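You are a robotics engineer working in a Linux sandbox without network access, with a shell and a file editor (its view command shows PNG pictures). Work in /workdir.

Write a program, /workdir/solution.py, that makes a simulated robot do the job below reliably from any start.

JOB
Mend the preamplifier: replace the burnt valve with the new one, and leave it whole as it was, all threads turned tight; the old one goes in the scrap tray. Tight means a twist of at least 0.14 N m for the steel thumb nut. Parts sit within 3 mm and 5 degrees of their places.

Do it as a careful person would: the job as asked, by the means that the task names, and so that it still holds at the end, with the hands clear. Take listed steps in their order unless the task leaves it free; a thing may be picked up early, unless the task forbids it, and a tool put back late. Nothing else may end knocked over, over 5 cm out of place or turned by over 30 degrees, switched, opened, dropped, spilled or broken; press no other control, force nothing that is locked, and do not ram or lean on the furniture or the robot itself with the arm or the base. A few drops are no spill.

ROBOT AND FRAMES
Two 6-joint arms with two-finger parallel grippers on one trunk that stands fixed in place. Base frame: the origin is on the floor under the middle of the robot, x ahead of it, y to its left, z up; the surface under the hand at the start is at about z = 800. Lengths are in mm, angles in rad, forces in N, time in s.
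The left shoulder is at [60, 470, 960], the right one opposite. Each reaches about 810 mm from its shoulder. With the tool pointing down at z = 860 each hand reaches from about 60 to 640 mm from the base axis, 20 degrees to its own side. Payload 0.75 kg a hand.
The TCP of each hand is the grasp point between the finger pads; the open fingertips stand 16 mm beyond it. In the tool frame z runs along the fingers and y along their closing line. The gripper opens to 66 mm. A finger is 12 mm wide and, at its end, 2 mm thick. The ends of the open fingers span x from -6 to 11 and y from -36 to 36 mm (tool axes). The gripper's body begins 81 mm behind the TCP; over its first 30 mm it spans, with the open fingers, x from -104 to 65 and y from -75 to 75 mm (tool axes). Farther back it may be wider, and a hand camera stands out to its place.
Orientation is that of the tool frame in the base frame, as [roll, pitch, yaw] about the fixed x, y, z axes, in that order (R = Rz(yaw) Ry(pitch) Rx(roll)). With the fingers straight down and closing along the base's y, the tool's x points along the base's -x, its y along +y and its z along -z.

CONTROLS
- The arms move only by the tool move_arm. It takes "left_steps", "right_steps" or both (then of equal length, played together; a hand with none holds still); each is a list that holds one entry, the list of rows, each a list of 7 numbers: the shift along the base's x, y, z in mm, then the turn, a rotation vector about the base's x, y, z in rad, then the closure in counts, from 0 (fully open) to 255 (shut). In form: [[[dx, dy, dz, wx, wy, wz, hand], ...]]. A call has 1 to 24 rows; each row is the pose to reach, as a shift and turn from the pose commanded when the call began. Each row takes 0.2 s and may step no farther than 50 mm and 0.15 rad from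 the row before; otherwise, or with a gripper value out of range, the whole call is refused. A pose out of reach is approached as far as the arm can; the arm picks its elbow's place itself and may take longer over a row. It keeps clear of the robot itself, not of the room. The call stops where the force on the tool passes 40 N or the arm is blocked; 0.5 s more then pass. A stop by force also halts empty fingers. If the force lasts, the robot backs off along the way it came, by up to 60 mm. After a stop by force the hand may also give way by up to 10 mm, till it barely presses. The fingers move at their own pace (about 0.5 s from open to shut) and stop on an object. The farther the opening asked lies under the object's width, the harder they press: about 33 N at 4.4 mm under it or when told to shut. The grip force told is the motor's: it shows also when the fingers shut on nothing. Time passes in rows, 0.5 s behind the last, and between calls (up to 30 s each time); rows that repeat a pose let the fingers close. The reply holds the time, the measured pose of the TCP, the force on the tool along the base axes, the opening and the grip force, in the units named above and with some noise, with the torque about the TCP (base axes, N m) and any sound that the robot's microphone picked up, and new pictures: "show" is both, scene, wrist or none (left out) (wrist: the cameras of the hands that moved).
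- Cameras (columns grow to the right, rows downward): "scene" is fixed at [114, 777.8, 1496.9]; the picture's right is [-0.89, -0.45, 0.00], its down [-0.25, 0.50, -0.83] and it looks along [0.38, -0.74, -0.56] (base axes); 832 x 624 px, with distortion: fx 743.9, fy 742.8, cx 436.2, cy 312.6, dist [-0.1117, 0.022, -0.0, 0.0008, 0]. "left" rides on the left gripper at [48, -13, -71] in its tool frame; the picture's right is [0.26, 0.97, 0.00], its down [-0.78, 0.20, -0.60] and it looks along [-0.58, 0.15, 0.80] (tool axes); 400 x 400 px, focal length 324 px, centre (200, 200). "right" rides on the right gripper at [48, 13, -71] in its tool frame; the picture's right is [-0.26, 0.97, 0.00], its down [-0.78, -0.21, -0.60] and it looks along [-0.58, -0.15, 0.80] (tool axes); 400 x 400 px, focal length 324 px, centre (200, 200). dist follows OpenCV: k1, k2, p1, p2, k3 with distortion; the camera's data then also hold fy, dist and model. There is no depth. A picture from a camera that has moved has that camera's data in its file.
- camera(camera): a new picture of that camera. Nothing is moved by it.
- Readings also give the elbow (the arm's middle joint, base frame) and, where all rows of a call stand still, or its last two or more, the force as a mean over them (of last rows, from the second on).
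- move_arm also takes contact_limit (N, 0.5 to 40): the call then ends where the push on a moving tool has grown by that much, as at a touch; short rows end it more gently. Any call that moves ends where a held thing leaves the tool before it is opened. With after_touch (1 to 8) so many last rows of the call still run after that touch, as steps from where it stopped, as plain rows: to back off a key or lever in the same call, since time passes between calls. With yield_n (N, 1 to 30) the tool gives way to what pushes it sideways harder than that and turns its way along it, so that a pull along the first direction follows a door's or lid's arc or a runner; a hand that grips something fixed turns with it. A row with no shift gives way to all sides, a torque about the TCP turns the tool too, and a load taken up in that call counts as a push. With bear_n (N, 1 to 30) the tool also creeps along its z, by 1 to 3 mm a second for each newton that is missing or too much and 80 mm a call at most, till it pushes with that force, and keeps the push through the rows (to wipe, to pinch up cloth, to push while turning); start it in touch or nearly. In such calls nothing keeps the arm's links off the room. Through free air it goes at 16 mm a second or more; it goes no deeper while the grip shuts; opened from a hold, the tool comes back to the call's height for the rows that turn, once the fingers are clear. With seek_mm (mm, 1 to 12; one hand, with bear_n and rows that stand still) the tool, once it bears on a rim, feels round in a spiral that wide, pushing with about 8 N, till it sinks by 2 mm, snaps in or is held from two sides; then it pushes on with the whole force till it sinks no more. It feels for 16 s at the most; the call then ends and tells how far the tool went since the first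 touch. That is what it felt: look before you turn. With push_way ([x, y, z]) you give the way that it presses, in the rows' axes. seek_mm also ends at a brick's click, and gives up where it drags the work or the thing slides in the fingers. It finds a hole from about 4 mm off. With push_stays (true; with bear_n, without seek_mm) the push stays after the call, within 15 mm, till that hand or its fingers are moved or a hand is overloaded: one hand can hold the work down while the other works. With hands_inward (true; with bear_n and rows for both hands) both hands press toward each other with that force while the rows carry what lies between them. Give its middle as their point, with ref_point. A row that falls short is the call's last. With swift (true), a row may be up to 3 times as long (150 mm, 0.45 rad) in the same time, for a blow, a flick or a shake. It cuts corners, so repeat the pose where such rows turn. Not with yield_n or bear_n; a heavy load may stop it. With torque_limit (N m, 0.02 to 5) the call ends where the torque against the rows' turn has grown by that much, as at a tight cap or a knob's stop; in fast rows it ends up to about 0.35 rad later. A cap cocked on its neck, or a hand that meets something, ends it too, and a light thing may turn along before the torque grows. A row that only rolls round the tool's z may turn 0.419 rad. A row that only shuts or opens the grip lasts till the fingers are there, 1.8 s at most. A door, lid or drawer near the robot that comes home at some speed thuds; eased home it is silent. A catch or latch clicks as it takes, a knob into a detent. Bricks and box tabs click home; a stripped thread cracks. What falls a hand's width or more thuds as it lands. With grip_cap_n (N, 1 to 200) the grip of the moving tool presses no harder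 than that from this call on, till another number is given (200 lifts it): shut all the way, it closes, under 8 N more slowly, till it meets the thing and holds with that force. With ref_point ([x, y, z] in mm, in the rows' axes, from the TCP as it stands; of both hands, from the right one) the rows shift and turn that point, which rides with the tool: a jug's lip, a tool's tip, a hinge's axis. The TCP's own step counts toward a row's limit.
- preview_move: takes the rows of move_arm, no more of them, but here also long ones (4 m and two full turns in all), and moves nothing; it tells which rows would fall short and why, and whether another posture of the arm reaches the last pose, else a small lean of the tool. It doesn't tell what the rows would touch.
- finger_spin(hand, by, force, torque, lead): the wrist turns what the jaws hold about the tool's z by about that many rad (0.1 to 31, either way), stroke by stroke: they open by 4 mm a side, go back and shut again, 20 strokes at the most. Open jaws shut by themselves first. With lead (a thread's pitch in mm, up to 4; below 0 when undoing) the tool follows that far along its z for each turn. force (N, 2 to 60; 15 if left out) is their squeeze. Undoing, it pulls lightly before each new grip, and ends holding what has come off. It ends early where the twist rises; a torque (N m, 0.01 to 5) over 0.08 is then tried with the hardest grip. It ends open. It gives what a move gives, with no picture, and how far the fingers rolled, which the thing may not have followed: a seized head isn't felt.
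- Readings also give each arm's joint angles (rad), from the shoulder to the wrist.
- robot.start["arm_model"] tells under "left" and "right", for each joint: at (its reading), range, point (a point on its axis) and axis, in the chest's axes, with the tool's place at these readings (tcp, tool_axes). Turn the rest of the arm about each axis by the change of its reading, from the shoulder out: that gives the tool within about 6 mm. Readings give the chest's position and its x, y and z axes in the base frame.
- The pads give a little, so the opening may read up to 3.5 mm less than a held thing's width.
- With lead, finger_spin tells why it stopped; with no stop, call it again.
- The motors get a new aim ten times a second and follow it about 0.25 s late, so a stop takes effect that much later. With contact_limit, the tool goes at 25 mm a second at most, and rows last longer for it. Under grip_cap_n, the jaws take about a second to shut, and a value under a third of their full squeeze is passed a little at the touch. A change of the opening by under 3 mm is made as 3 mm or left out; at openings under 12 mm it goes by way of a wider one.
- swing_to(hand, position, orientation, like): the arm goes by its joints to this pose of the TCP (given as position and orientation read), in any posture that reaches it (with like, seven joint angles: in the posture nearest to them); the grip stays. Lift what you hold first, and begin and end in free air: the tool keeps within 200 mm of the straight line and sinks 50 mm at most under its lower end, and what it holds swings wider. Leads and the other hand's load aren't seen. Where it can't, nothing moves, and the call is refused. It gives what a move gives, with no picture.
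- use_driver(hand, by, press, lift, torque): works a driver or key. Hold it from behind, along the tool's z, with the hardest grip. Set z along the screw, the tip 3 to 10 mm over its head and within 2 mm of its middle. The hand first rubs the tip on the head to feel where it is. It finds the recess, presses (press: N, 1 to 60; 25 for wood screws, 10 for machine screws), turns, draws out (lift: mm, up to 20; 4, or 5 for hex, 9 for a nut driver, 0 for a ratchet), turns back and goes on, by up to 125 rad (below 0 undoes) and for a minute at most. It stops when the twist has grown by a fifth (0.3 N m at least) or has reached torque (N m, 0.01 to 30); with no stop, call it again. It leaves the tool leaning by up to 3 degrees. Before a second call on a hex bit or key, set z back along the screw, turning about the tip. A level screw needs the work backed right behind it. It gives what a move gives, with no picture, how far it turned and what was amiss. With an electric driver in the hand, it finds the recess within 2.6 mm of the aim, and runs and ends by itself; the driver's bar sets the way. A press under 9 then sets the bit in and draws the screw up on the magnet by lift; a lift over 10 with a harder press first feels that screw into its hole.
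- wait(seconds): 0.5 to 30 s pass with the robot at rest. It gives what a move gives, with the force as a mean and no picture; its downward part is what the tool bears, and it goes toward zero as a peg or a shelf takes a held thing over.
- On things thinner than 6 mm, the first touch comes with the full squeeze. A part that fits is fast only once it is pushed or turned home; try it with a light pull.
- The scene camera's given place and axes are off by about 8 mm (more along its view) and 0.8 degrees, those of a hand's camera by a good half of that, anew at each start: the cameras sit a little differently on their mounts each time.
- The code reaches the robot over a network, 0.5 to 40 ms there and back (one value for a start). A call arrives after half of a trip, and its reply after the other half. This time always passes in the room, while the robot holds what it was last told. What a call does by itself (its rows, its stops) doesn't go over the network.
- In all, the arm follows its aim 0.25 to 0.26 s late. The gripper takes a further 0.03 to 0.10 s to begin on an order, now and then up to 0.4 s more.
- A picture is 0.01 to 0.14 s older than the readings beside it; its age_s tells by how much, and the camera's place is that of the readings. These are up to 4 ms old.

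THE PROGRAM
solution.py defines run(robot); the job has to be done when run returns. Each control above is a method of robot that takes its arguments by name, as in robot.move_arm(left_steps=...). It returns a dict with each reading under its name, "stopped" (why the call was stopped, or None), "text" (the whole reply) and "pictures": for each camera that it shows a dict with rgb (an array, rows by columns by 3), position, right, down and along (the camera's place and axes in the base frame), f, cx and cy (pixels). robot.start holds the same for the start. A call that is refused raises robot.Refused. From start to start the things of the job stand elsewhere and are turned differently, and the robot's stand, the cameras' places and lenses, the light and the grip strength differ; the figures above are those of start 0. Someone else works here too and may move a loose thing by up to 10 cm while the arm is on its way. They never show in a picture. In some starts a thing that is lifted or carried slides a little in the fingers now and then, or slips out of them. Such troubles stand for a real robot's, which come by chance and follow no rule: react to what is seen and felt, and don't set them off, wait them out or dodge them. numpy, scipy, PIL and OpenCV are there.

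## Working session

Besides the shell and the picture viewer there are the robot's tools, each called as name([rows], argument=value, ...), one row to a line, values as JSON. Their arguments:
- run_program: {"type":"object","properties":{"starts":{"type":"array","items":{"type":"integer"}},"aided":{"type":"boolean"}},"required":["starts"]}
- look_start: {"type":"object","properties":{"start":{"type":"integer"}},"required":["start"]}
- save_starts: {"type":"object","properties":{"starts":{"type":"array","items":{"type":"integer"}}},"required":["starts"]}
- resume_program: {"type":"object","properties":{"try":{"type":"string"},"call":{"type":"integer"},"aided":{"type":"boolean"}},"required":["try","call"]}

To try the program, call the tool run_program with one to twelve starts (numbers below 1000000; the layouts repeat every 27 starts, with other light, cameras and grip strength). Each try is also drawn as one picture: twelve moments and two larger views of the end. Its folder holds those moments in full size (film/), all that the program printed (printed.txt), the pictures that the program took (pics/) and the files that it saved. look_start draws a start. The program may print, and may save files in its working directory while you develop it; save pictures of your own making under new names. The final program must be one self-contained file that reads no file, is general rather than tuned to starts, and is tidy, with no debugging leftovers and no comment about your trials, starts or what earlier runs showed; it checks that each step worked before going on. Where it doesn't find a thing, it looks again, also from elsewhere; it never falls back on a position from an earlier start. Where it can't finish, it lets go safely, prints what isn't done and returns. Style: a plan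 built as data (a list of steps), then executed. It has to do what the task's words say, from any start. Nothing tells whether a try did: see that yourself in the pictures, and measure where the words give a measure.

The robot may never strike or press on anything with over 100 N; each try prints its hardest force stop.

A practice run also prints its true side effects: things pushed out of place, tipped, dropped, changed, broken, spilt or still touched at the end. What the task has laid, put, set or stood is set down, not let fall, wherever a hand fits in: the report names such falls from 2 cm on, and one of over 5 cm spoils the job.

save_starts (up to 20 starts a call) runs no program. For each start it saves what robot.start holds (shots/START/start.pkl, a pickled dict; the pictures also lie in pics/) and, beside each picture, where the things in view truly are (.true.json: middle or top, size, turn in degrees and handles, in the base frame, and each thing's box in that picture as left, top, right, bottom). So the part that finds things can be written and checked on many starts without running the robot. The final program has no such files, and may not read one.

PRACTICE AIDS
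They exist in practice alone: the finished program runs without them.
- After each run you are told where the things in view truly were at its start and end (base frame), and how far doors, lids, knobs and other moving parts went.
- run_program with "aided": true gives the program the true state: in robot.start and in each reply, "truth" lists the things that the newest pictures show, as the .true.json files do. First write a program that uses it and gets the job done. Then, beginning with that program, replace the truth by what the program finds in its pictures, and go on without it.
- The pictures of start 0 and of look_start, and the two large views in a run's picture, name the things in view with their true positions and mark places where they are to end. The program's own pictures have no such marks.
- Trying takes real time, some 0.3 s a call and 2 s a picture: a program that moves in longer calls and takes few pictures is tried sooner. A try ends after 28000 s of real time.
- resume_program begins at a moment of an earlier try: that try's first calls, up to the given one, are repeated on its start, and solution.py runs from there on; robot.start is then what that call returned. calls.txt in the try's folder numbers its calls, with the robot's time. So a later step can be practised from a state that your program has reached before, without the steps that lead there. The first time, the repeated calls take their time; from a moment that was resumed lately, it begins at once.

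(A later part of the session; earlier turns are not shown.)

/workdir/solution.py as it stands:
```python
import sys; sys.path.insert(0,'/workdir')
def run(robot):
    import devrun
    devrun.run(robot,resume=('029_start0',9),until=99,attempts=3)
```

```bash
cd /workdir; grep -n -B3 -A6 "left the tool" runs/029_start19/trace.txt | cut -c1-170 | head -30; ls runs/029_start19/pics | tail -5; tail -3 runs/029_start19/calls.txt | cut -c1-200; python3 -c "
import cv2,numpy as np,glob
fs=sorted(glob.glob('runs/029_start19/pics/*.png'))[-3:]
cv2.imwrite('v/a.png',np.hstack([cv2.imread(f) for f in fs]))"
```

```text
71- 182   308   unscrew right nut left pinch [ -0.6 -94.6 970. ] yaw 39 tilt 2 [ 0.9  0.3 -5.7] 20.8 
72- 183   309   lift right nut left pinch [ -0.3 -94.3 979.9] yaw 39 tilt 3 [ 0.9 -2.  -6.9] 20.8 
73- 184   313    ! heard: thud
74: 184   313    ! stopped in row 14 (left hand): the held thing left the tool; the commanded pose is now the measured one
75: 184   313 MISHAP stopped in row 14 (left hand): the held thing left the tool; the commanded pose is now the measured one
76- 189   318   sight left 0.77 435 [ 0.1  1.2 -0.3 -0.1 -0.  -0.3] at [ -33.1   -3.2 1054.9]
77- 189   318 MISHAP the right nut is nowhere to be seen
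177_left.png
199_left.json
199_left.png
223_left.json
223_left.png
191 321.3 s move_arm
192 322.4 s move_arm
193 326.4 s move_arm
```

View /workdir/v/a.png

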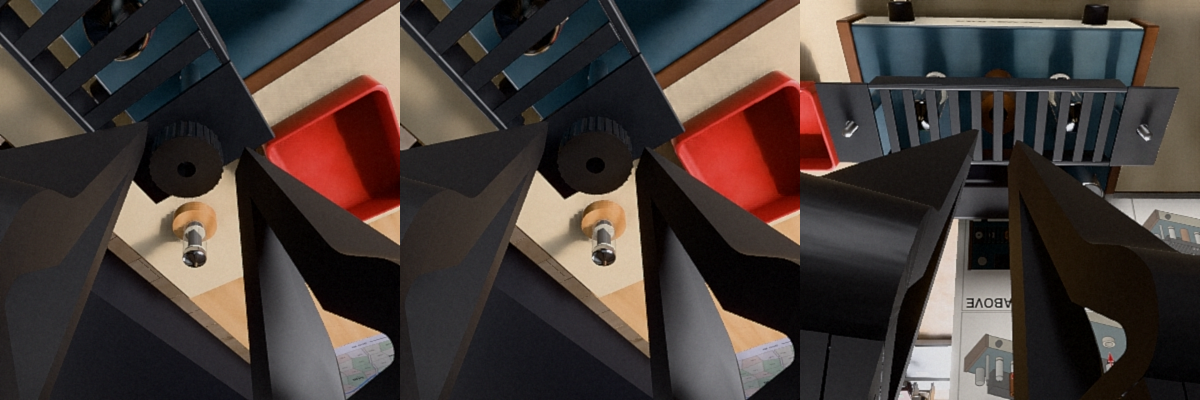

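```bash
cd /workdir && ls && cat build.sh && cat res.sh && cat src/10_geometry.py && cat src/20_shapes.py
```

```text
__pycache__
arm.py
ba.py
build.sh
cal.py
dev.py
dev_solution.py
devrun.py
dims.py
e1.py
e2.py
e3.py
e4.py
ed.py
fing.py
fits.pkl
fits2.pkl
hand_cams.pkl
id.pkl
kin.py
mend.py
model.py
mont.py
pics
plot.py
res.sh
runs
sag.pkl
shots
sim1.py
sim2.py
sk.py
solution.py
src
start0
summ.py
t1.py
t10.py
t11.py
t2.py
t20.py
t21.py
t22.py
t23.py
t24.py
t25.py
t26.py
t27.py
t28.py
t29.py
t3.py
t30.py
t31.py
t32.py
t4.py
t40.py
t40h.py
t41.py
t42.py
t43.py
t44.py
t45.py
t46.py
t5.py
t50.py
t51.py
t52.py
t53.py
t54.py
t55.py
t56.py
t57.py
t58.py
t59.py
t6.py
t60.py
t61.py
t62.py
t7.py
t8.py
t9.py
v
valveviews.pkl
vis.py
zoom.py
#!/bin/bash
cd /workdir && cat src/[0-9]*.py > mend.py && python3 -m py_compile mend.py
#!/bin/bash
# usage: res.sh run step [until] ; prints the call to resume at
cd /workdir; ./build.sh
cat > solution.py <<F
import sys; sys.path.insert(0,'/workdir')
def run(robot):
    import devrun
    devrun.run(robot,resume=('$1',$2),until=${3:-99},attempts=${4:-3})
F
grep "STEP $2 " runs/$1/trace.txt
"""Mend the preamplifier: change its burnt valve and put every part back.

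Places are given in the amplifier's frame: the origin is on the floor under the
middle socket, x runs from the front panel to the back, y to the left, z up (mm).
Each arm learns where it is in that frame from the edges that its camera sees.
"""
from dataclasses import dataclass
from itertools import product

import cv2
import numpy as np
from numpy.linalg import inv, norm, solve
from scipy.linalg import block_diag
from scipy.spatial.transform import Rotation

PLAN = [
    ("find_work", "amplifier"),
    ("take_off", "left nut"),
    ("take_off", "right nut"),
    ("take_off", "guard"),
    ("take_off", "can"),
    ("scrap", "burnt valve"),
    ("put_on", "new valve"),
    ("put_on", "can"),
    ("put_on", "guard"),
    ("put_on", "left nut"),
    ("put_on", "right nut"),
    ("inspect", "amplifier"),
]
ATTEMPTS = 6
DEG = np.pi / 180


class Mishap(Exception):
    """A step did not work out; it is begun anew from what can be seen."""


# ---------------------------------------------------------------- poses

def turned(vector):
    return Rotation.from_rotvec(vector).as_matrix()


def pose(position=(0, 0, 0), rotation=np.eye(3)):
    frame = np.eye(4)
    frame[:3, :3], frame[:3, 3] = rotation, position
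    return frame


def upright(x=0, y=0, z=0, yaw=0):
    return pose((x, y, z), turned((0, 0, yaw)))


def raised(frame, by):
    return pose((0, 0, by)) @ frame


def nudged(frame, step):
    """The frame shifted by step[:3] and turned on the spot by step[3:]."""
    return pose(frame[:3, 3] + step[:3], turned(step[3:]) @ frame[:3, :3])


def between(to, start):
    """The step that nudges `start` onto `to`."""
    turn = Rotation.from_matrix(to[:3, :3] @ start[:3, :3].T).as_rotvec()
    return np.r_[to[:3, 3] - start[:3, 3], turn]


def about(point, turn):
    rotation = turned(turn)
    return pose(point - rotation @ point, rotation)


def moved(frame, points):
    return np.asarray(points) @ frame[:3, :3].T + frame[:3, 3]


def unit(vectors):
    return vectors / np.maximum(norm(vectors, axis=-1, keepdims=True), 1e-9)


def heading(vector):
    return np.arctan2(vector[1], vector[0])


def slopes(function, size, step=1e-5):
    """The Jacobian of a function at zero."""
    origin = function(np.zeros(size))
    return np.stack([(function(step * way) - origin) / step for way in np.eye(size)], -1)


def spread(*sigmas):
    return np.diag(np.concatenate([np.atleast_1d(sigma) for sigma in sigmas]) ** 2.0)


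# ---------------------------------------------------------------- shapes

BOARD = 815.0
ANY = np.zeros(3)
BLUER = np.array([-1, 0, 1]) / np.sqrt(2)
LIGHTER = np.ones(3) / np.sqrt(3)


class Shape:
    """Edges to look for, and upright boxes and cylinders that hide or obstruct."""

    def __init__(self):
        self.edges = np.zeros((0, 9))       # point, direction, change of colour across it
        self.boxes = np.zeros((0, 6))       # low corner, high corner
        self.cylinders = np.zeros((0, 6))   # x, y, radius, bottom, top, points on each flank
        self.domes = np.zeros((0, 5))       # x, y, z of the base, radius, height

    def add(self, points, ways, change):
        rows = np.hstack(np.broadcast_arrays(points, ways, change))
        self.edges = np.vstack([self.edges, rows])

    def line(self, start, end, count, change=ANY):
        start, end = np.array(start, float), np.array(end, float)
        parts = (np.arange(count)[:, None] + 0.5) / count
        self.add(start + parts * (end - start), unit(end - start), change)

    def ring(self, x, y, z, radius, count=40, change=ANY):
        angles = np.arange(count) * 2 * np.pi / count
        out = np.c_[np.cos(angles), np.sin(angles), 0 * angles]
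        self.add((x, y, z) + radius * out, np.cross((0, 0, 1), out), change)

    def box(self, xs, ys, zs):
        self.boxes = np.vstack([self.boxes, np.sort([xs, ys, zs]).T.ravel()])

    def cylinder(self, x, y, radius, bottom, top, flank=0):
        self.cylinders = np.vstack([self.cylinders, (x, y, radius, bottom, top, flank)])

    def dome(self, x, y, z, radius, height):
        self.domes = np.vstack([self.domes, (x, y, z, radius, height)])

    def include(self, other, frame):
        """Add another shape that stands square to this one."""
        self.add(moved(frame, other.edges[:, :3]), other.edges[:, 3:6] @ frame[:3, :3].T, other.edges[:, 6:])
        for box in other.boxes:
            self.box(*moved(frame, box.reshape(2, 3)).T)
        for x, y, radius, bottom, top, flank in other.cylinders:
            x, y, z = moved(frame, (x, y, 0))
            self.cylinder(x, y, radius, bottom + z, top + z, flank)
        for dome in other.domes:
            self.dome(*moved(frame, dome[:3]), *dome[3:])
        return self

    def edges_from(self, eye):
        """The edges, with the outlines of cylinders and domes as seen from the eye."""
        seen = Shape()
        for x, y, radius, bottom, top, count in self.cylinders[self.cylinders[:, 5] > 0]:
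            way = eye[:2] - (x, y)
            half = np.arccos(min(1, radius / max(norm(way), 1e-6)))
            for angle in (heading(way) - half, heading(way) + half):
                spot = (x + radius * np.cos(angle), y + radius * np.sin(angle))
                seen.line((*spot, bottom), (*spot, top), int(count))
        angles = (np.arange(20)[:, None] + 0.5) * np.pi / 20
        for *centre, radius, height in self.domes:
            scale = np.array([radius, radius, height])
            way = (eye - centre) / scale
            sight, depth = unit(way), 1 / max(norm(way), 1.01)
            aside = unit(np.cross((1e-6, 0, 1), sight))
            halves = ((np.cross(aside, (0, 0, 1)), 0), (np.cross(sight, aside), depth))   # near base, far limb
            for out, inset in halves:
                arc = inset * sight + np.sqrt(1 - inset ** 2) * (np.cos(angles) * aside + np.sin(angles) * out)
                seen.add(centre + scale * arc, unit(scale * (np.cos(angles) * out - np.sin(angles) * aside)), ANY)
        return np.vstack([self.edges, seen.edges])

    def hides(self, points, eye, slack=0.25):
        """Which points have a solid between them and the eye."""
        start, ray = points[:, None], (eye - points)[:, None] + 1e-9
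        near = (self.boxes[:, :3] + slack - start) / ray
        far = (self.boxes[:, 3:] - slack - start) / ray
        enter, leave = np.minimum(near, far).max(-1), np.maximum(near, far).min(-1)
        hidden = (np.maximum(enter, 0) < np.minimum(leave, 1)).any(1)
        offset = start[..., :2] - self.cylinders[:, :2]
        a, b = (ray[..., :2] ** 2).sum(-1), (offset * ray[..., :2]).sum(-1)
        c = (offset ** 2).sum(-1) - (self.cylinders[:, 2] - slack) ** 2
        root = np.sqrt(np.maximum(b * b - a * c, 0))
        near = (self.cylinders[:, 3] + slack - start[..., 2]) / ray[..., 2]
        far = (self.cylinders[:, 4] - slack - start[..., 2]) / ray[..., 2]
        enter = np.maximum((-b - root) / a, np.minimum(near, far))
        leave = np.minimum((-b + root) / a, np.maximum(near, far))
        return hidden | (np.maximum(enter, 0) < np.minimum(leave, 1)).any(1)

    def gaps(self, points):
        """For each solid, how near the points come to it or to the space under it."""
        flat, z = points[:, None, :2], points[:, None, 2]
        beside = np.maximum(self.boxes[:, :2] - flat, flat - self.boxes[:, 3:5])
        aside = np.hstack([norm(np.maximum(beside, 0), axis=-1),
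                           norm(flat - self.cylinders[:, :2], axis=-1) - self.cylinders[:, 2]])
        above = z - np.r_[self.boxes[:, 5], self.cylinders[:, 4]]
        return np.hypot(np.maximum(aside, 0), np.maximum(above, 0)).min(0)


def chassis_shape():
    shape, plate, cheek = Shape(), 859.4, 860.5
    shape.box((-44, 105), (-110, 110), (BOARD, plate))
    shape.line((-44, 110, plate), (-44, -110, plate), 90, BLUER)
    shape.line((105, -110, plate), (105, 110, plate), 70, BLUER)
    shape.box((61, 102), (-42, 42), (plate, 909))                       # transformer
    shape.cylinder(0, 0, 11.65, plate, 866.7)                           # socket
    shape.ring(0, 0, 866.7, 11.65)
    shape.ring(0, 0, 866.7, 6.45, 30)
    for side in (-1, 1):
        inner, outer = 110 * side, 119.8 * side
        shape.box((-46, 106.5), (inner, outer), (BOARD, cheek))         # wooden cheek
        shape.line((-44, inner, cheek), (105, inner, cheek), 60, -side * BLUER)
        shape.line((-46, outer, cheek), (106.5, outer, cheek), 60)
        shape.line((-46, outer, BOARD), (106.5, outer, BOARD), 30)
        for x, y in ((-46, inner), (-46, outer), (106.5, outer)):
            shape.line((x, y, BOARD + 3), (x, y, cheek - 2), 14)
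        shape.box((-57, -44), (66 * side, 86 * side), (829, 849))       # knob
        shape.cylinder(80.5, 78 * side, 13.3, plate, 901.8)             # capacitor
        shape.ring(80.5, 78 * side, 901.8, 13.3, 32)
        shape.cylinder(0, 90 * side, 4.6, plate, 940, 20)               # post and its stud
        shape.cylinder(0, 90 * side, 2.5, 940, 953)
        for radius, top in ((10.7, 922), (8, 929), (4, 933)):           # tall valve
            shape.cylinder(0, 50 * side, radius, plate, top)
    return shape


def guard_shape():
    shape, top = Shape(), 16.8
    for side in (-1, 1):
        shape.box((75 * side, 105 * side), (-25.9, 25.9), (top - 1.5, top))
        shape.box((-75, 75), (23 * side, 26 * side), (0.5, top))
        shape.line((105 * side, -25.9, top), (105 * side, 25.9, top), 20)
        shape.line((75 * side, -23, top), (75 * side, 23, top), 16)
        shape.line((-105, 25.9 * side, top), (105, 25.9 * side, top), 64)
        shape.line((-75, 26 * side, 0.5), (75, 26 * side, 0.5), 50)
    for x in 13.2 * np.arange(-5, 6):
        shape.box((x - 3, x + 3), (-23, 23), (15.5, 17))
        for side in (-3, 3):
            shape.line((x + side, -23, 17), (x + side, 23, 17), 5)
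    return shape


def nut_shape():
    shape = Shape()
    shape.cylinder(0, 0, 10.8, 4, 14, 5)
    shape.ring(0, 0, 14, 10.8)
    shape.ring(0, 0, 4, 10.9)
    shape.ring(0, 0, 14, 2.65, 14)
    return shape


def can_shape():
    shape = Shape()
    shape.cylinder(0, 0, 14.2, 0, 60, 16)
    shape.ring(0, 0, 60, 14.2)
    shape.ring(0, 0, 60, 5.9, 20)
    shape.ring(0, 0, 0, 14.2)
    return shape


def valve_shape(clear):
    shape = Shape()
    shape.ring(0, 0, 8.9, 10.25, 24)                # foot of the glass
    shape.dome(0, 0, 43.2, 10.1, 6.2)
    shape.cylinder(0, 0, 1.4, 48, 53, 3)            # pip
    shape.ring(0, 0, 53, 1, 8)
    if clear:
        shape.cylinder(0, 0, 10.1, 39.6, 43.2, 3)   # silvered cap
        shape.cylinder(0, 0, 5, 15, 40)             # electrodes between two mica discs
        shape.cylinder(0, 0, 8, 15, 15.5)
        shape.ring(0, 0, 15.35, 9.06, 40)
        shape.ring(0, 0, 36.4, 8.72, 36)
    else:
        shape.cylinder(0, 0, 10.15, 8.9, 43.2, 14)
    return shape


def holder_shape():
    shape = Shape()
    shape.cylinder(0, 0, 19.9, 0, 12)
    shape.ring(0, 0, 12, 19.9, 60)
    shape.ring(0, 0, 0, 19.9, 60)
    return shape


def tray_shape():
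    shape = Shape()
    for side in (-1, 1):
        shape.box((52 * side, 55 * side), (-42.5, 42.5), (0, 26))
        shape.box((-55, 55), (39.5 * side, 42.5 * side), (0, 26))
    return shape


def leaflet_shape():
    shape = Shape()
    shape.box((0, 150), (-215, 215), (0, 250))
    return shape


@dataclass
class Kind:
    """What the hand has to know of a part; heights count from its foot."""
    shape: Shape
    fixing: str     # "thread", "plug" or "rest"
    height: float
    pinch: float    # height at which the pads take it
    width: float    # the gripper's reading when it holds the part
    opening: float  # the gripper's opening on the way to and from it
    draw: float     # how far it has to move straight up to get clear of its seat
    mouth: float    # height over its seat at which the close fit begins
    sink: float     # how far it sinks into that under a light push, at the least
    rim: float = 0      # how far aside of its seat it can be set down on the rim
    crown: float = 0    # height of the top on which fingertips can press
    round: bool = True


NUT = Kind(nut_shape(), "thread", 14, 12, 20.2, 31, 11, 11, 3, rim=5)
GUARD = Kind(guard_shape(), "rest", 17, 12, 51.2, 66, 13, 12.7, 5, round=False)
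CAN = Kind(can_shape(), "plug", 60, 46, 27.1, 44, 55, 7.2, 3, crown=60)
OLD_VALVE = Kind(valve_shape(clear=False), "plug", 53, 34, 19.1, 34, 8, 7.4, 1.3)
NEW_VALVE = Kind(valve_shape(clear=True), "plug", 53, 24, 19.1, 30, 8, 7.4, 1.3, rim=5, crown=51)


@dataclass
class Thing:
    name: str
    shape: Shape
    place: np.ndarray
    state: str = "loose"        # or "mounted", "held", "scrapped"
    kind: Kind = None
    seat: np.ndarray = None     # where a part belongs


def things_of_the_job():
    def part(name, kind, seat):
        return Thing(name, kind.shape, seat, "mounted", kind, seat)

    socket = upright(0, 0, 862)
    things = [
        Thing("amplifier", chassis_shape(), upright(), "mounted"),
        part("left nut", NUT, upright(0, 90, 942)),
        part("right nut", NUT, upright(0, -90, 942)),
        part("guard", GUARD, upright(0, 0, 925, -np.pi / 2)),
        part("can", CAN, upright(0, 0, 861)),
        part("burnt valve", OLD_VALVE, socket),
        Thing("new valve", NEW_VALVE.shape, upright(-80, -210, BOARD + 5), "loose", NEW_VALVE, socket),
        Thing("holder", holder_shape(), upright(-80, -210, BOARD)),
        Thing("leaflet", leaflet_shape(), upright(143, 165, BOARD)),
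    ]
    return {thing.name: thing for thing in things}
```

```bash
cd /workdir && cat src/30_vision.py
```

```text
# ---------------------------------------------------------------- seeing

SURE = 0.55     # share of a shape's edges that a picture must show


def sample(image, pixels):
    grid = (pixels.reshape(len(pixels), -1, 2) - 0.5).astype(np.float32)
    return cv2.remap(image, grid, None, cv2.INTER_LINEAR).reshape(*pixels.shape[:-1], -1)


class View:
    """A picture, its colour gradients and a mask of what the hand hides in it."""

    def __init__(self, picture):
        rgb = np.asarray(picture["rgb"], np.float32)
        self.size = np.array(rgb.shape[1::-1])
        self.focal, self.centre = picture["f"], np.array([picture["cx"], picture["cy"]])
        u, _, vt = np.linalg.svd(np.array([picture[axis] for axis in ("right", "down", "along")]).T)
        self.told = pose(picture["position"], u @ vt)
        self.tone = np.log(cv2.GaussianBlur(rgb, (0, 0), 0.9) + 25)
        self.gradients = [cv2.Sobel(self.tone, cv2.CV_32F, *way, scale=1 / 8) for way in ((1, 0), (0, 1))]
        self.hidden = np.zeros(rgb.shape[:2], np.uint8)

    def project(self, camera, points):
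        local = moved(inv(camera), points)
        return local[..., :2] / np.maximum(local[..., 2:], 1) * self.focal + self.centre

    def on_plane(self, camera, pixels, z):
        """Where the rays through these pixels meet the level plane at height z."""
        rays = np.c_[(pixels - self.centre) / self.focal, np.ones(len(pixels))] @ camera[:3, :3].T
        return camera[:3, 3] + rays * ((z - camera[2, 3]) / np.minimum(rays[:, 2:], -0.05))

    def hide(self, camera, points, margin=5):
        outline = cv2.convexHull(np.clip(self.project(camera, points), -3000, 3000).astype(np.int32))
        cv2.fillConvexPoly(self.hidden, outline, 1)
        cv2.polylines(self.hidden, [outline], True, 1, 2 * margin)

    def shows(self, pixels, border=3):
        inside = ((pixels > border) & (pixels < self.size - border)).all(-1)
        index = np.clip(pixels, 0, self.size - 1).astype(int)
        return inside & (self.hidden[index[..., 1], index[..., 0]] == 0)

    def contrast(self, pixels, normals, changes):
        """How clearly an edge with that normal and change of colour runs through each pixel."""
        gx, gy = (sample(gradient, pixels) for gradient in self.gradients)
        nx, ny = normals[..., :1], normals[..., 1:]
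        across, along = gx * nx + gy * ny, gy * nx - gx * ny
        strength = np.where(changes.any(-1), (across * changes).sum(-1), norm(across, axis=-1))
        return np.maximum(strength - 0.7 * norm(along, axis=-1), 0)


class Outline:
    """The edges of a shape that a camera can see, as they should lie in its picture."""

    def __init__(self, view, shape, camera):
        edges = shape.edges_from(camera[:3, 3])
        depth = moved(inv(camera), edges[:, :3])[:, 2]
        pixels = view.project(camera, edges[:, :3])
        ways = view.project(camera, edges[:, :3] + edges[:, 3:6]) - pixels
        seen = (depth > 10) & view.shows(pixels) & (norm(ways, axis=1) * depth / view.focal > 0.15)
        seen[seen] = ~shape.hides(edges[seen, :3], camera[:3, 3])
        self.view, self.camera, self.count = view, camera, int(seen.sum())
        self.points, self.pixels, self.changes = edges[seen, :3], pixels[seen], edges[seen, 6:]
        self.ways = unit(ways[seen])
        self.normals = self.ways[:, ::-1] * (1, -1)

    def offsets(self, reach):
        """How far across each edge the picture has one, and how clear that one is (0 to 1)."""
        steps = np.arange(-reach - 1, reach + 1.01, 0.5)
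        normals, changes = self.normals[:, None], self.changes[:, None]
        pixels = self.pixels[:, None] + steps[:, None] * normals
        profile = np.mean([self.view.contrast(pixels + aside * self.ways[:, None], normals, changes)
                           for aside in (-1.2, 0, 1.2)], 0) * self.view.shows(pixels, 1)
        middle = profile[:, 1:-1]
        peaks = (middle >= profile[:, :-2]) & (middle > profile[:, 2:]) & (middle > 0.025)
        merit = peaks * np.sqrt(np.minimum(middle, 0.3)) * np.exp(-0.5 * (steps[1:-1] / (0.6 * reach)) ** 2)
        rows, best = np.arange(self.count), merit.argmax(1)
        before, peak, after = (profile[rows, best + k] for k in range(3))
        offsets = steps[best + 1] + 0.25 * (before - after) / np.minimum(before - 2 * peak + after, -1e-9)
        found = merit[rows, best] > 0
        return np.where(found, offsets, 0), found * np.minimum(peak / 0.08, 1)

    def sensitivity(self):
        """How the edges move across themselves when the camera is nudged."""
        return slopes(lambda step: (self.view.project(nudged(self.camera, step), self.points)
                                    * self.normals).sum(1), 6)

    def meets(self, pixels, some=slice(None)):
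        """How well the edges meet the picture's in each of several layouts (edges, layouts, 2)."""
        met = self.view.contrast(pixels, self.normals[some, None], self.changes[some, None])
        return np.mean(np.minimum(met, 0.1) * self.view.shows(pixels, 1), 0)

    def best_shifts(self, span):
        """Shifts of the whole outline in the picture, those that meet most edges first."""
        steps = np.arange(-span, span + 1, 2.0)
        shifts = np.stack(np.meshgrid(steps, steps), -1).reshape(-1, 2)
        some = slice(None, None, max(1, self.count // 300))
        score = self.meets(self.pixels[some, None] + shifts, some).reshape(len(steps), -1).astype(np.float32)
        return shifts[summits(cv2.GaussianBlur(score, (0, 0), 0.7), 3)]


def summits(score, size):
    """Flat indices of the local maxima of a map, the highest first."""
    index = np.flatnonzero(score == cv2.dilate(score, np.ones((size, size))))
    return index[np.argsort(-score.ravel()[index])]


@dataclass
class Fit:
    frame: np.ndarray
    information: np.ndarray = None
    support: float = 0.0    # share of the expected edges that the picture shows
    count: int = 0

    def merit(self):
        return self.support * self.count ** 0.25


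def align(outlines, guess, prior, reaches, start):
    """Move the camera till the outlines that it should see lie on the pictures' edges."""
    fit = Fit(start)
    for reach in reaches:
        seen = [outline for outline in outlines(fit.frame) if outline.count >= 8]
        if not seen:
            return Fit(guess)
        offsets, weights = np.hstack([outline.offsets(reach) for outline in seen])
        slope = np.vstack([outline.sensitivity() for outline in seen])
        step, astray = np.zeros(6), between(fit.frame, guess)
        for _ in range(5):
            trust = 0.25 * weights / (1 + ((offsets - slope @ step) / (0.25 * reach)) ** 2) ** 2
            information = slope.T @ (trust[:, None] * slope)
            step = solve(information + prior, slope.T @ (trust * offsets) - prior @ astray)
        support = np.mean(weights * (np.abs(offsets - slope @ step) < 1))
        fit = Fit(nudged(fit.frame, step), information, support, len(offsets))
    return fit


def fit_camera(view, shape, guess, prior, span):
    """The camera's pose in the shape's frame, sought up to `span` pixels from the guess."""
    reaches = (8, 6, 5, 4, 3, 2, 2) if span > 20 else (5, 4, 3, 2, 2)

    def fits_around(camera):
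        outline = Outline(view, shape, camera)
        for right, down in outline.best_shifts(span)[:1 + span // 20] if outline.count >= 20 else ():
            start = nudged(camera, np.r_[0, 0, 0, camera[:3, :3] @ (down, -right, 0) * 0.85 / view.focal])
            yield align(lambda at: [Outline(view, shape, at)], guess, prior, reaches, start)

    fits = [Fit(guess), *fits_around(guess)]
    if span > 30:
        for roll in (-0.06, 0.06):
            fits += fits_around(nudged(guess, np.r_[0, 0, 0, guess[:3, 2] * roll]))
        fits += fits_around(max(fits, key=Fit.merit).frame)
    return max(fits, key=Fit.merit)


def camera_prior(eye, sigmas):
    """What is known of the camera in a thing's frame, if the thing may be off by the sigmas."""
    lever = np.eye(6)
    lever[:3, 3:] = -np.cross(np.eye(3), eye[:3, 3])
    return inv(lever @ spread(sigmas) @ lever.T)


def fit_thing(view, shape, camera, guess, sigmas, span):
    """A thing's pose near the guess, which may be off by the sigmas in the thing's own axes."""
    eye = inv(guess) @ camera
    fit = fit_camera(view, shape, eye, camera_prior(eye, sigmas), span)
    return Fit(camera @ inv(fit.frame), None, fit.support, fit.count)


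def fit_slide(view, shape, camera, guess):
    """A gripped thing's pose, which may have slid and swung between the pads since the guess."""
    eye = inv(guess) @ camera
    outline = Outline(view, shape, eye)
    if outline.count < 15:
        return Fit(guess)
    grid = np.array(list(product(np.arange(-4, 4.1, 0.4), np.arange(-9, 7.1, 0.5), np.arange(-10, 10.1, 1.25) * DEG)))
    shifts, swings = np.insert(grid[:, :2], 1, 0, axis=1), turned(grid[:, 2:] * (0, 1, 0))
    some = slice(None, None, max(1, outline.count // 100))
    met = outline.meets(view.project(eye, np.einsum("kij,nj->nki", swings, outline.points[some]) + shifts), some)
    oddness = norm(grid / (3, 4, 4 * DEG), axis=1)
    prior = camera_prior(eye, (2, 0.25, 3, 0.4 * DEG, 3 * DEG, 0.3 * DEG))
    fits = []
    for index in [oddness.argmin(), *np.argsort(0.06 * met.max() * oddness - met)[:6]]:
        start = inv(pose(shifts[index], swings[index])) @ eye
        fit = align(lambda at: [Outline(view, shape, at)], eye, prior, (3, 2, 2, 1.5), start)
        fits.append((fit.support - 0.05 * oddness[index], fit))
    fit = max(fits, key=lambda scored: scored[0])[1]
    return Fit(camera @ inv(fit.frame), None, fit.support, fit.count)


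def blue_patches(view, camera):
    """Places that would put the amplifier's blue top plate where the picture is blue."""
    xs, ys = np.arange(100, 800, 10.0), np.arange(-500, 600, 10.0)
    plane = np.stack(np.broadcast_arrays(xs[:, None], ys, 859.0), -1)
    pixels = view.project(camera, plane)
    tone = sample(view.tone, pixels)
    blueness = tone[..., 2] - tone[..., 0]
    seen = view.shows(pixels)
    blue = seen * np.clip((blueness - np.median(blueness[seen]) - 0.22) / 0.15, 0, 1)
    footprint, front_strip = np.full((25, 29), -0.7), np.zeros((25, 29))
    footprint[8:, 3:-3], front_strip[8:12, 3:-3] = 0.2, 1
    score = sum(cv2.filter2D(layer, -1, pattern, borderType=cv2.BORDER_CONSTANT)
                for layer, pattern in ((blue, footprint), (1.5 * blue - 0.5 * seen, front_strip)))
    return [upright(*plane.reshape(-1, 3)[index, :2]) for index in summits(score, 7)[:3]]


def red_tray(view, camera):
    """The place of the largest red patch, and whether it has the tray's outline; or None."""
    red = (view.tone[..., 0] - view.tone[..., 1:].max(-1) > 0.42) & (view.hidden == 0)
    red = cv2.morphologyEx(red.astype(np.uint8), cv2.MORPH_OPEN, np.ones((3, 3)))
    patches = []
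    for contour in cv2.findContours(red, cv2.RETR_EXTERNAL, cv2.CHAIN_APPROX_NONE)[0]:
        rim = view.on_plane(camera, contour[:, 0] + 0.5, BOARD + 22)[:, :2].astype(np.float32)
        (x, y), sides, angle = cv2.minAreaRect(rim)
        if 1500 < cv2.contourArea(rim) < 16000 and np.hypot(x, y) < 550:
            whole = np.abs(np.sort(sides) - (89, 114)).max() < 13
            yaw = (angle + 90 * (sides[0] < sides[1])) * DEG
            patches.append((whole, cv2.contourArea(rim), upright(x, y, BOARD, yaw)))
    if not patches:
        return None, False
    whole, _, place = max(patches, key=lambda patch: patch[:2])
    return place, whole
```

```bash
cd /workdir && cat src/40_arm.py
```

```text
# ---------------------------------------------------------------- the hand and the arm

UPPER_ARM, FOREARM, WRIST = np.array([59.55, 0, 300]), 300.0, 199.7
REACH = 594.0   # shoulder to wrist; farther out the force readings are useless
JOINT_RANGE = np.array([[-165, -98, 5, -100, 8, -168], [165, 68, 170, 100, 120, 168]]) * DEG
COMPLIANCE = np.array([5, 5.3, 5.3, 20, 12, 100]) / 1000    # rad per N m
DOWNWARD = pose(rotation=np.diag([-1.0, 1, -1]))
# The middle of the pads, with its z on the line from the wrist through it.
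PINCH = pose((2.8, 0, 9), turned((0, 2.8 / (WRIST + 9), 0)))


def finger(opening, side, lengths):
    """Corners of a finger, in the tool frame, at these lengths from its tip."""
    return np.array([(x, side * (opening / 2 + y), 16 - length) for length in lengths
                     for x in (8.2 + 0.2 * length, -1.4 - 0.36 * length)
                     for y in (0.05 + 0.1 * length, 2.05 + 0.45 * length)])


def hand_points(opening):
    """Points on the fingers, the gripper's body and the camera, in the tool frame."""
    fingers = np.vstack([finger(opening, side, range(0, 61, 5)) for side in (-1, 1)])
    body = [(x, y, -81) for x in np.linspace(-104, 65, 8) for y in np.linspace(-75, 75, 7)]
    camera = [(x, y, -58) for x in (35, 50, 65) for y in np.linspace(-36, 36, 7)]
    return np.vstack([fingers, (fingers[2::4] + fingers[1::4]) / 2, body, camera])


def finger_outline(view, mount, opening):
    shape = Shape()
    for side in (-1, 1):
        corners = finger(opening, side, (0, 42))
        hull = cv2.convexHull(view.project(mount, corners).astype(np.float32), returnPoints=False).ravel()
        for a, b in zip(hull, np.roll(hull, -1)):
            if min(a, b) < 4:
                shape.line(corners[a], corners[b], int(norm(corners[a] - corners[b])) + 4, LIGHTER)
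    return Outline(view, shape, mount)


class Arm:
    """One arm: where its hand truly is, and how to get it somewhere despite its soft joints."""

    def __init__(self, robot, side):
        self.robot, self.side, self.sign = robot, side, 1 if side == "left" else -1
        self.shoulder = np.array(robot.start["chest position"]) + (60, 470 * self.sign, 0)
        self.base = np.eye(4)           # the robot's frame in the amplifier's
        self.offsets = np.zeros(6)      # true joint angles less their readings
        self.read(robot.start)
        self.mount = self.told_mount = inv(self.told) @ View(robot.start["pictures"][side]).told
        # Covariance of the joint offsets, the camera's mount and the base.
        self.doubt = spread(np.array([1.5, 1.2, 1.5, 3, 3, 2.5]) * DEG, [0.12] * 3, [0.35 * DEG] * 3,
                            15, 15, 4, np.array([0.4, 0.4, 2]) * DEG)
        self.last_look = self.joints
        self.friction = np.full((2, 6), 0.85)   # of each joint, forwards and backwards
        self.extra_sag, self.aim_doubt = np.zeros(6), spread([0] * 6, [0.003] * 6)
        self.forget_aim()
        self.opening = 66.0
        self.held, self.hold = None, None

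    # Kinematics, in the robot's frame.

    def forward(self, joints):
        """The tool's pose and its Jacobian."""
        axes = np.array([(0, 0, -self.sign), (0, 1, 0), (0, 1, 0)] * 2, float)
        axes[5] = axes[0]
        links = {2: UPPER_ARM, 3: (0, 0, FOREARM)}
        point, rotation, points, ways = self.shoulder, np.eye(3), [], []
        for index, (axis, angle) in enumerate(zip(axes, joints)):
            point = point + rotation @ links.get(index, (0, 0, 0))
            points.append(point)
            ways.append(rotation @ axis)
            rotation = rotation @ turned(axis * angle)
        point = point + rotation[:, 2] * WRIST
        return pose(point, rotation), np.hstack([np.cross(ways, point - np.array(points)), ways]).T

    def inverse(self, tool):
        wrist = moved(tool, (0, 0, -WRIST)) - self.shoulder
        upper, span = norm(UPPER_ARM), norm(wrist)
        slant = np.arctan2(norm(wrist[:2]), wrist[2])
        lift = slant - np.arccos(min(1, (upper ** 2 + span ** 2 - FOREARM ** 2) / (2 * upper * span)))
        lift -= np.arctan2(UPPER_ARM[0], UPPER_ARM[2])
        fore = slant + np.arccos(min(1, (FOREARM ** 2 + span ** 2 - upper ** 2) / (2 * FOREARM * span)))
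        rest = (turned((0, 0, heading(wrist))) @ turned((0, fore, 0))).T @ tool[:3, :3]
        return np.array([-self.sign * heading(wrist), lift, fore - lift, -self.sign * heading(rest[:, 2]),
                         np.arccos(np.clip(rest[2, 2], -1, 1)), -self.sign * np.arctan2(rest[2, 1], -rest[2, 0])])

    # The same in the amplifier's frame, with the errors that the camera has shown.

    def tool(self, joints=None):
        return self.base @ self.forward((self.joints if joints is None else joints) + self.offsets)[0]

    def camera(self):
        return self.tool() @ self.mount

    def joints_for(self, tool):
        return self.inverse(inv(self.base) @ tool) - self.offsets

    def bearing(self, point):
        return heading(point - moved(self.base, self.shoulder))

    def reaches(self, tool):
        wrist = moved(inv(self.base) @ tool, (0, 0, -WRIST))
        joints = self.joints_for(tool)
        return (norm(wrist - self.shoulder) < self.span() - 3
                and (JOINT_RANGE[0] < joints).all() and (joints < JOINT_RANGE[1]).all())

    def span(self):
        """The true distance from shoulder to wrist at which the readings tell REACH."""
        return REACH - 60 * self.offsets[2]

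    def within_reach(self, tool, pivot=None):
        """The pose, leant about the pivot towards the shoulder as far as the arm needs."""
        pivot = (tool @ PINCH)[:3, 3] if pivot is None else pivot
        wrist, shoulder = moved(tool, (0, 0, -WRIST)) - pivot, moved(self.base, self.shoulder) - pivot
        a, b = norm(wrist), norm(shoulder)
        allowed = np.arccos(np.clip((a * a + b * b - self.span() ** 2) / (2 * a * b), -1, 1))
        lean = max(0, np.arccos(wrist @ shoulder / (a * b)) - allowed)
        return about(pivot, unit(np.cross(wrist, shoulder)) * lean) @ tool

    # Readings.

    def read(self, reply):
        self.reply = reply
        self.width, self.force, self.torque, position, angles, joints = (
            np.array(reply[f"{self.side}_{name}"]) for name in
            ("grip_width", "contact_force", "ft_torque", "position", "orientation", "joint angles"))
        self.told = pose(position, Rotation.from_euler("xyz", angles).as_matrix())
        joints = np.delete(joints, 2)
        tool, slope = self.forward(joints)
        weighted = slope.T * np.repeat([1 / 0.08 ** 2, 1 / 5e-4 ** 2], 3)
        self.joints = joints + solve(weighted @ slope + np.eye(6) / 5e-4 ** 2, weighted @ between(self.told, tool))

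    def heard(self, *sounds):
        lines = [line for line in self.reply["text"].splitlines() if line.startswith("heard")]
        return any(sound in line for line in lines for sound in sounds)

    @staticmethod
    def sag_and_play(joints):
        """How far the joints hang beyond their aim, and by how much friction can hold them off that."""
        radius = (UPPER_ARM[0] * np.cos(joints[1]) + UPPER_ARM[2] * np.sin(joints[1])
                  + FOREARM * np.sin(joints[1] + joints[2]))
        lean = np.sin(joints[[1, 2, 4]].sum())
        return np.array([(0, 0.038 * radius, 8 + 4 * lean, 0, 9 * lean, 0),
                         (2, 0.026 * radius, 7, 2.5, 3.5, 2)]) / 1000

    def load(self):
        """The joint torques that the force and torque readings stand for."""
        tool, slope = self.forward(self.joints)
        at_wrist = slope[:3, :3] - np.cross(slope[3:, :3].T, tool[:3, 2] * WRIST).T
        return np.r_[self.force @ at_wrist / 1000, self.torque @ slope[3:, 3:]]

    def felt_aim(self):
        return self.joints - self.sag_and_play(self.joints)[0] - COMPLIANCE * self.load()

    def forget_aim(self):
        """Start anew from what is felt, as a stop changes the commanded pose."""
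        self.aim = self.felt_aim()
        self.aim_doubt = spread([3] * 3, [0.01] * 3, np.sqrt(np.diag(self.aim_doubt))[6:])

    def learn_aim(self, travelled):
        """Correct the commanded pose and the joints' sag by the motors' torque (a Kalman update)."""
        tool, slope = self.forward(self.aim - self.extra_sag)
        by_pose = solve(slope, block_diag(np.eye(3), tool[:3, :3]))
        effect = np.hstack([by_pose, np.eye(6)])
        doubt = self.aim_doubt + spread([0.02] * 3, [5e-5] * 3, [0.0015 * np.sqrt(travelled + 0.005)] * 6)
        noise = (by_pose @ spread([0.4] * 3, [0.002] * 3) @ by_pose.T
                 + spread(0.002 + 0.25 * np.abs(COMPLIANCE * self.load())))
        gain = doubt @ effect.T @ inv(effect @ doubt @ effect.T + noise)
        change = gain @ (self.felt_aim() - self.aim)
        self.aim, self.extra_sag = self.aim + effect @ change, self.extra_sag + change[6:]
        self.aim_doubt = doubt - gain @ effect @ doubt

    def twist(self):
        """The torque with which the held thing resists a clockwise turn."""
        return float(-self.torque @ self.told[:3, 2])

    # Moving.

    def send(self, aims, opening=None, **options):
        """Give the motors these aims in turn; returns why the move was stopped, if it was."""
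        self.opening = self.opening if opening is None else opening
        closure = float(np.clip(255 * (1 - self.opening / 66), 0, 255))
        path, last, origin = [], self.aim, self.aim
        for aim in aims:
            step = between(self.forward(aim)[0], self.forward(last)[0])
            count = int(max(norm(step[:3]) / 45, norm(step[3:]) / (0.4 if options.get("swift") else 0.14))) + 1
            path += list(np.linspace(last, aim, count + 1)[1:])
            last = aim
        for first in range(0, len(path), 24):
            start, *poses = (self.forward(aim - self.extra_sag)[0] for aim in [self.aim, *path[first:first + 24]])
            rows = [[*map(float, between(tool, start)), closure] for tool in poses]
            try:
                self.read(self.robot.move_arm(**{f"{self.side}_steps": [rows]}, **options))
            except self.robot.Refused as refusal:
                raise Mishap(str(refusal)) from refusal
            self.aim = path[first + len(rows) - 1]
            stopped = self.reply["stopped"] or "out of reach" in self.reply["text"] and "out of reach"
            if stopped:
                self.forget_aim()
                return stopped
        self.learn_aim(np.abs(self.aim - origin)[:5].sum())
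        return None

    def move(self, aims, opening=None):
        stopped = self.send(aims, opening)
        if stopped:
            raise Mishap(stopped)

    def edge(self, joints, ways):
        """The aim at which joints that stand there are about to turn these ways."""
        sag, play = self.sag_and_play(joints)
        return joints - sag + ways * play * np.where(ways > 0, *self.friction)

    def follow(self, path, opening=None):
        """Go through these joint angles, aiming ahead by what sag and friction take away."""
        ways = np.clip((self.aim - self.slack_aim()) / self.sag_and_play(self.joints)[1], -1, 1)
        at, aims = self.joints, []
        for joints in path:
            going = np.abs(joints - at) > 4e-4
            ways, at = np.where(going, np.sign(joints - at), ways), np.where(going, joints, at)
            aims.append(self.edge(at, ways))
        self.move(aims + aims[-1:], opening)
        if np.abs(self.joints - path[-1]).max() > 0.1:
            raise Mishap(f"the {self.side} arm is held up on its way")

    def line(self, start, end):
        """Joint angles along a straight line between two poses, with a soft start and stop."""
        first, last = (self.joints_for(self.within_reach(tool)) for tool in (start, end))
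        points = [(tool @ PINCH)[:3, 3] for tool in (start, end)]
        turn = max(np.abs(last - first)[[0, 5]].max(), norm(between(self.tool(last), self.tool(first))[3:]))
        count = int(1.5 * max(norm(points[1] - points[0]) / 30, turn / 0.13)) + 2
        level = norm(between(end, start)[3:]) < 0.3
        path = []
        for part in np.arange(1, count + 1) / count:
            part = part * part * (3 - 2 * part)
            tool = nudged(start, between(end, start) * part) if level else self.tool(first + (last - first) * part)
            shift = points[0] + (points[1] - points[0]) * part - (tool @ PINCH)[:3, 3]
            path.append(np.clip(self.joints_for(self.within_reach(pose(shift) @ tool)), *JOINT_RANGE))
        return path

    def go(self, tool, opening=None):
        self.follow(self.line(self.tool(), tool), opening)

    def trim(self, tool, point=PINCH, tolerance=0.7, above=0, yaw_tolerance=2 * DEG, tries=8):
        """Bring a point on the hand to its goal, or to that far above it on the shoulder's arc.

        Every move scatters a little, so only the joints that have to move are asked to,
        the others are left slack, and the first result that is good enough is kept.
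        """
        limits = np.array([tolerance, tolerance, max(1.3, 1.6 * tolerance), 0.8 * DEG, 0.8 * DEG, yaw_tolerance])
        for attempt in range(tries + 1):
            slope = self.slope(point)
            shear = np.eye(6)
            shear[:2, 2] = -slope[:2, 1] / slope[2, 1]
            error = shear @ between(tool @ point, self.tool() @ point) + (0, 0, above, 0, 0, 0)
            error, slope = error / limits, shear @ slope / limits[:, None]
            good = max(norm(error[:2]), np.abs(error).max()) < 1
            if good or attempt == tries:
                return good
            chosen = np.array(list(product((0.0, 1.0), repeat=6)))
            slopes_of = slope * chosen[:, None]
            steps = solve(slopes_of.transpose(0, 2, 1) @ slopes_of + np.eye(6) * 2000, (error @ slopes_of)[..., None])[..., 0]
            self.creep(steps[np.argmin(norm(error - steps @ slope.T, axis=1) ** 2 + 0.3 * chosen.sum(1))])

    def slope(self, point):
        return slopes(lambda step: between(self.tool(self.joints + step) @ point, self.tool() @ point), 6)

    def creep(self, step):
        """Turn some joints a little, and learn their friction from how far they get."""
        before, ways = self.joints, np.sign(step)
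        self.move([self.edge(before, ways) + step * part for part in (0, 0.6, 1)])
        gone, asked = ways * (self.joints - before), np.abs(step)
        excess = np.where(gone < 0.25 * asked, -0.6, np.clip((gone - asked) / self.sag_and_play(before)[1], -0.6, 0.6))
        self.friction = np.clip(self.friction * (1 - 0.3 * excess * [ways > 0, ways < 0]), 0.4, 2)

    def land(self, depth):
        """Sink by the shoulder joint alone, which leaves the hand on its line."""
        shoulder = np.eye(6)[1]
        edge, drop = self.edge(self.joints, shoulder), shoulder * depth / -self.slope(PINCH)[2, 1]
        self.move([edge + drop * part for part in (0, 0.4, 0.7, 1, 1)])

    def slack_aim(self):
        """The aim with which the arm stays where it is and presses on nothing."""
        return self.joints - self.sag_and_play(self.joints)[0]

    def relax(self):
        self.move([self.slack_aim()] * 2)

    def pulling(self, force):
        """The change of aim that pulls straight up with that force; below 0 it pushes down."""
        return COMPLIANCE * self.forward(self.joints + self.offsets)[1][2] * force / 1000

    def pull(self, slack, force):
        goal = slack + self.pulling(force)
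        self.move([(self.aim + goal) / 2, goal])

    def grips(self, thing):
        return abs(self.width - thing.kind.width) < 2.5

    def lifting(self):
        """The upward force that the shoulder joint's torque stands for, its friction included."""
        return -1000 * self.load()[1] / self.forward(self.joints)[1][2, 1]

    def grip(self, opening):
        self.move([self.aim], opening)

    def roll(self, angle, opening, aim=None, **options):
        """Turn about the pinch with the wrist alone, anticlockwise from above; may be stopped."""
        start, aim = self.forward(self.joints)[0] @ PINCH, self.aim if aim is None else aim
        aims = [aim] if opening != self.opening else []
        for part in np.linspace(0, 1, int(abs(angle) / 0.36) + 2)[1:]:
            change = self.inverse(start @ upright(yaw=-angle * part) @ inv(PINCH)) - self.joints
            change[5] = (change[5] - self.sign * angle * part + np.pi) % (2 * np.pi) - np.pi + self.sign * angle * part
            aims.append(aim + change * (0, 0, 0, 1.3, 1.3, 1))
        return self.send(aims, opening, swift=True, **options)

    # Looking.

    def picture(self, fingers_hidden=True):
        view = View(self.robot.camera(camera=self.side)["pictures"][self.side])
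        self.joints = self.inverse(view.told @ inv(self.told_mount))
        for side in (-1, 1) if fingers_hidden else ():
            links = [(x, side * (self.width / 2 + y), z) for x, z in ((34, -34), (-24, -50)) for y in (5, 32)]
            view.hide(self.mount, np.vstack([finger(self.width, side, (0, 52)), links]))
        return view

    def fit_mount(self):
        """Find how the camera sits on the hand from the fingers' outlines."""
        shots, fits = [], []
        for opening in (24, 44, 66):
            self.grip(opening)
            shots.append((self.picture(fingers_hidden=False), float(self.width)))

        def outlines(mount):
            return [finger_outline(view, mount, width) for view, width in shots]

        for depth in (-9, -4.5, 0, 4.5, 9):
            start = self.told_mount @ pose((0, 0, depth))
            outline = outlines(start)[0]
            start = start @ pose((*outline.best_shifts(44)[0] * -85 / outline.view.focal, 0))
            fits.append(align(outlines, self.told_mount, inv(spread([4] * 3, [0.006] * 3)), (12, 8, 5, 3, 2, 2), start))
        fit = max(fits, key=Fit.merit)
        if fit.support < 0.5:
            raise Mishap(f"the {self.side} camera does not show the fingers clearly")
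        self.mount = fit.frame

    def corrected(self, change):
        centre = np.array([0, 0, 900.0])
        return (self.offsets + change[:6], pose(change[6:9]) @ about(PINCH[:3, 3], change[9:12]) @ self.mount,
                pose(change[12:15]) @ about(centre, change[15:]) @ self.base)

    def loosen(self, shift, turn):
        """Allow for the amplifier having slid or turned by about that much."""
        self.doubt = self.doubt + spread([0] * 12, shift, shift, 0, 0, 0, turn)

    def sight(self, view, shape, wide=False):
        """Correct the arm's errors by a view of the amplifier (a Kalman update), if the view fits."""
        camera = self.camera()

        def camera_error(change):
            offsets, mount, base = self.corrected(change)
            return between(base @ self.forward(self.joints + offsets)[0] @ mount, camera)

        slope = slopes(camera_error, 18)
        travelled = min(np.abs(self.joints - self.last_look).sum(), 2) + 0.03
        doubt = self.doubt + travelled * spread([0.02 * DEG] * 6, [0] * 6, 0.4, 0.4, 0.1, np.array([0.01, 0.01, 0.05]) * DEG)
        expected = slope @ doubt @ slope.T + spread([0.15] * 3, [0.05 * DEG] * 3)
        prior = inv(4 * expected)
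        fit = fit_camera(view, shape, camera, prior, 50 if wide else 10)
        fits = fit.support > (SURE if wide else SURE - 0.1)
        if fits:
            gain = doubt @ slope.T @ inv(np.eye(6) + fit.information @ expected)
            change = gain @ (fit.information + prior) @ between(fit.frame, camera)
            self.offsets, self.mount, self.base = self.corrected(change)
            self.doubt, self.last_look = doubt - gain @ fit.information @ slope @ doubt, self.joints
        return fits
```

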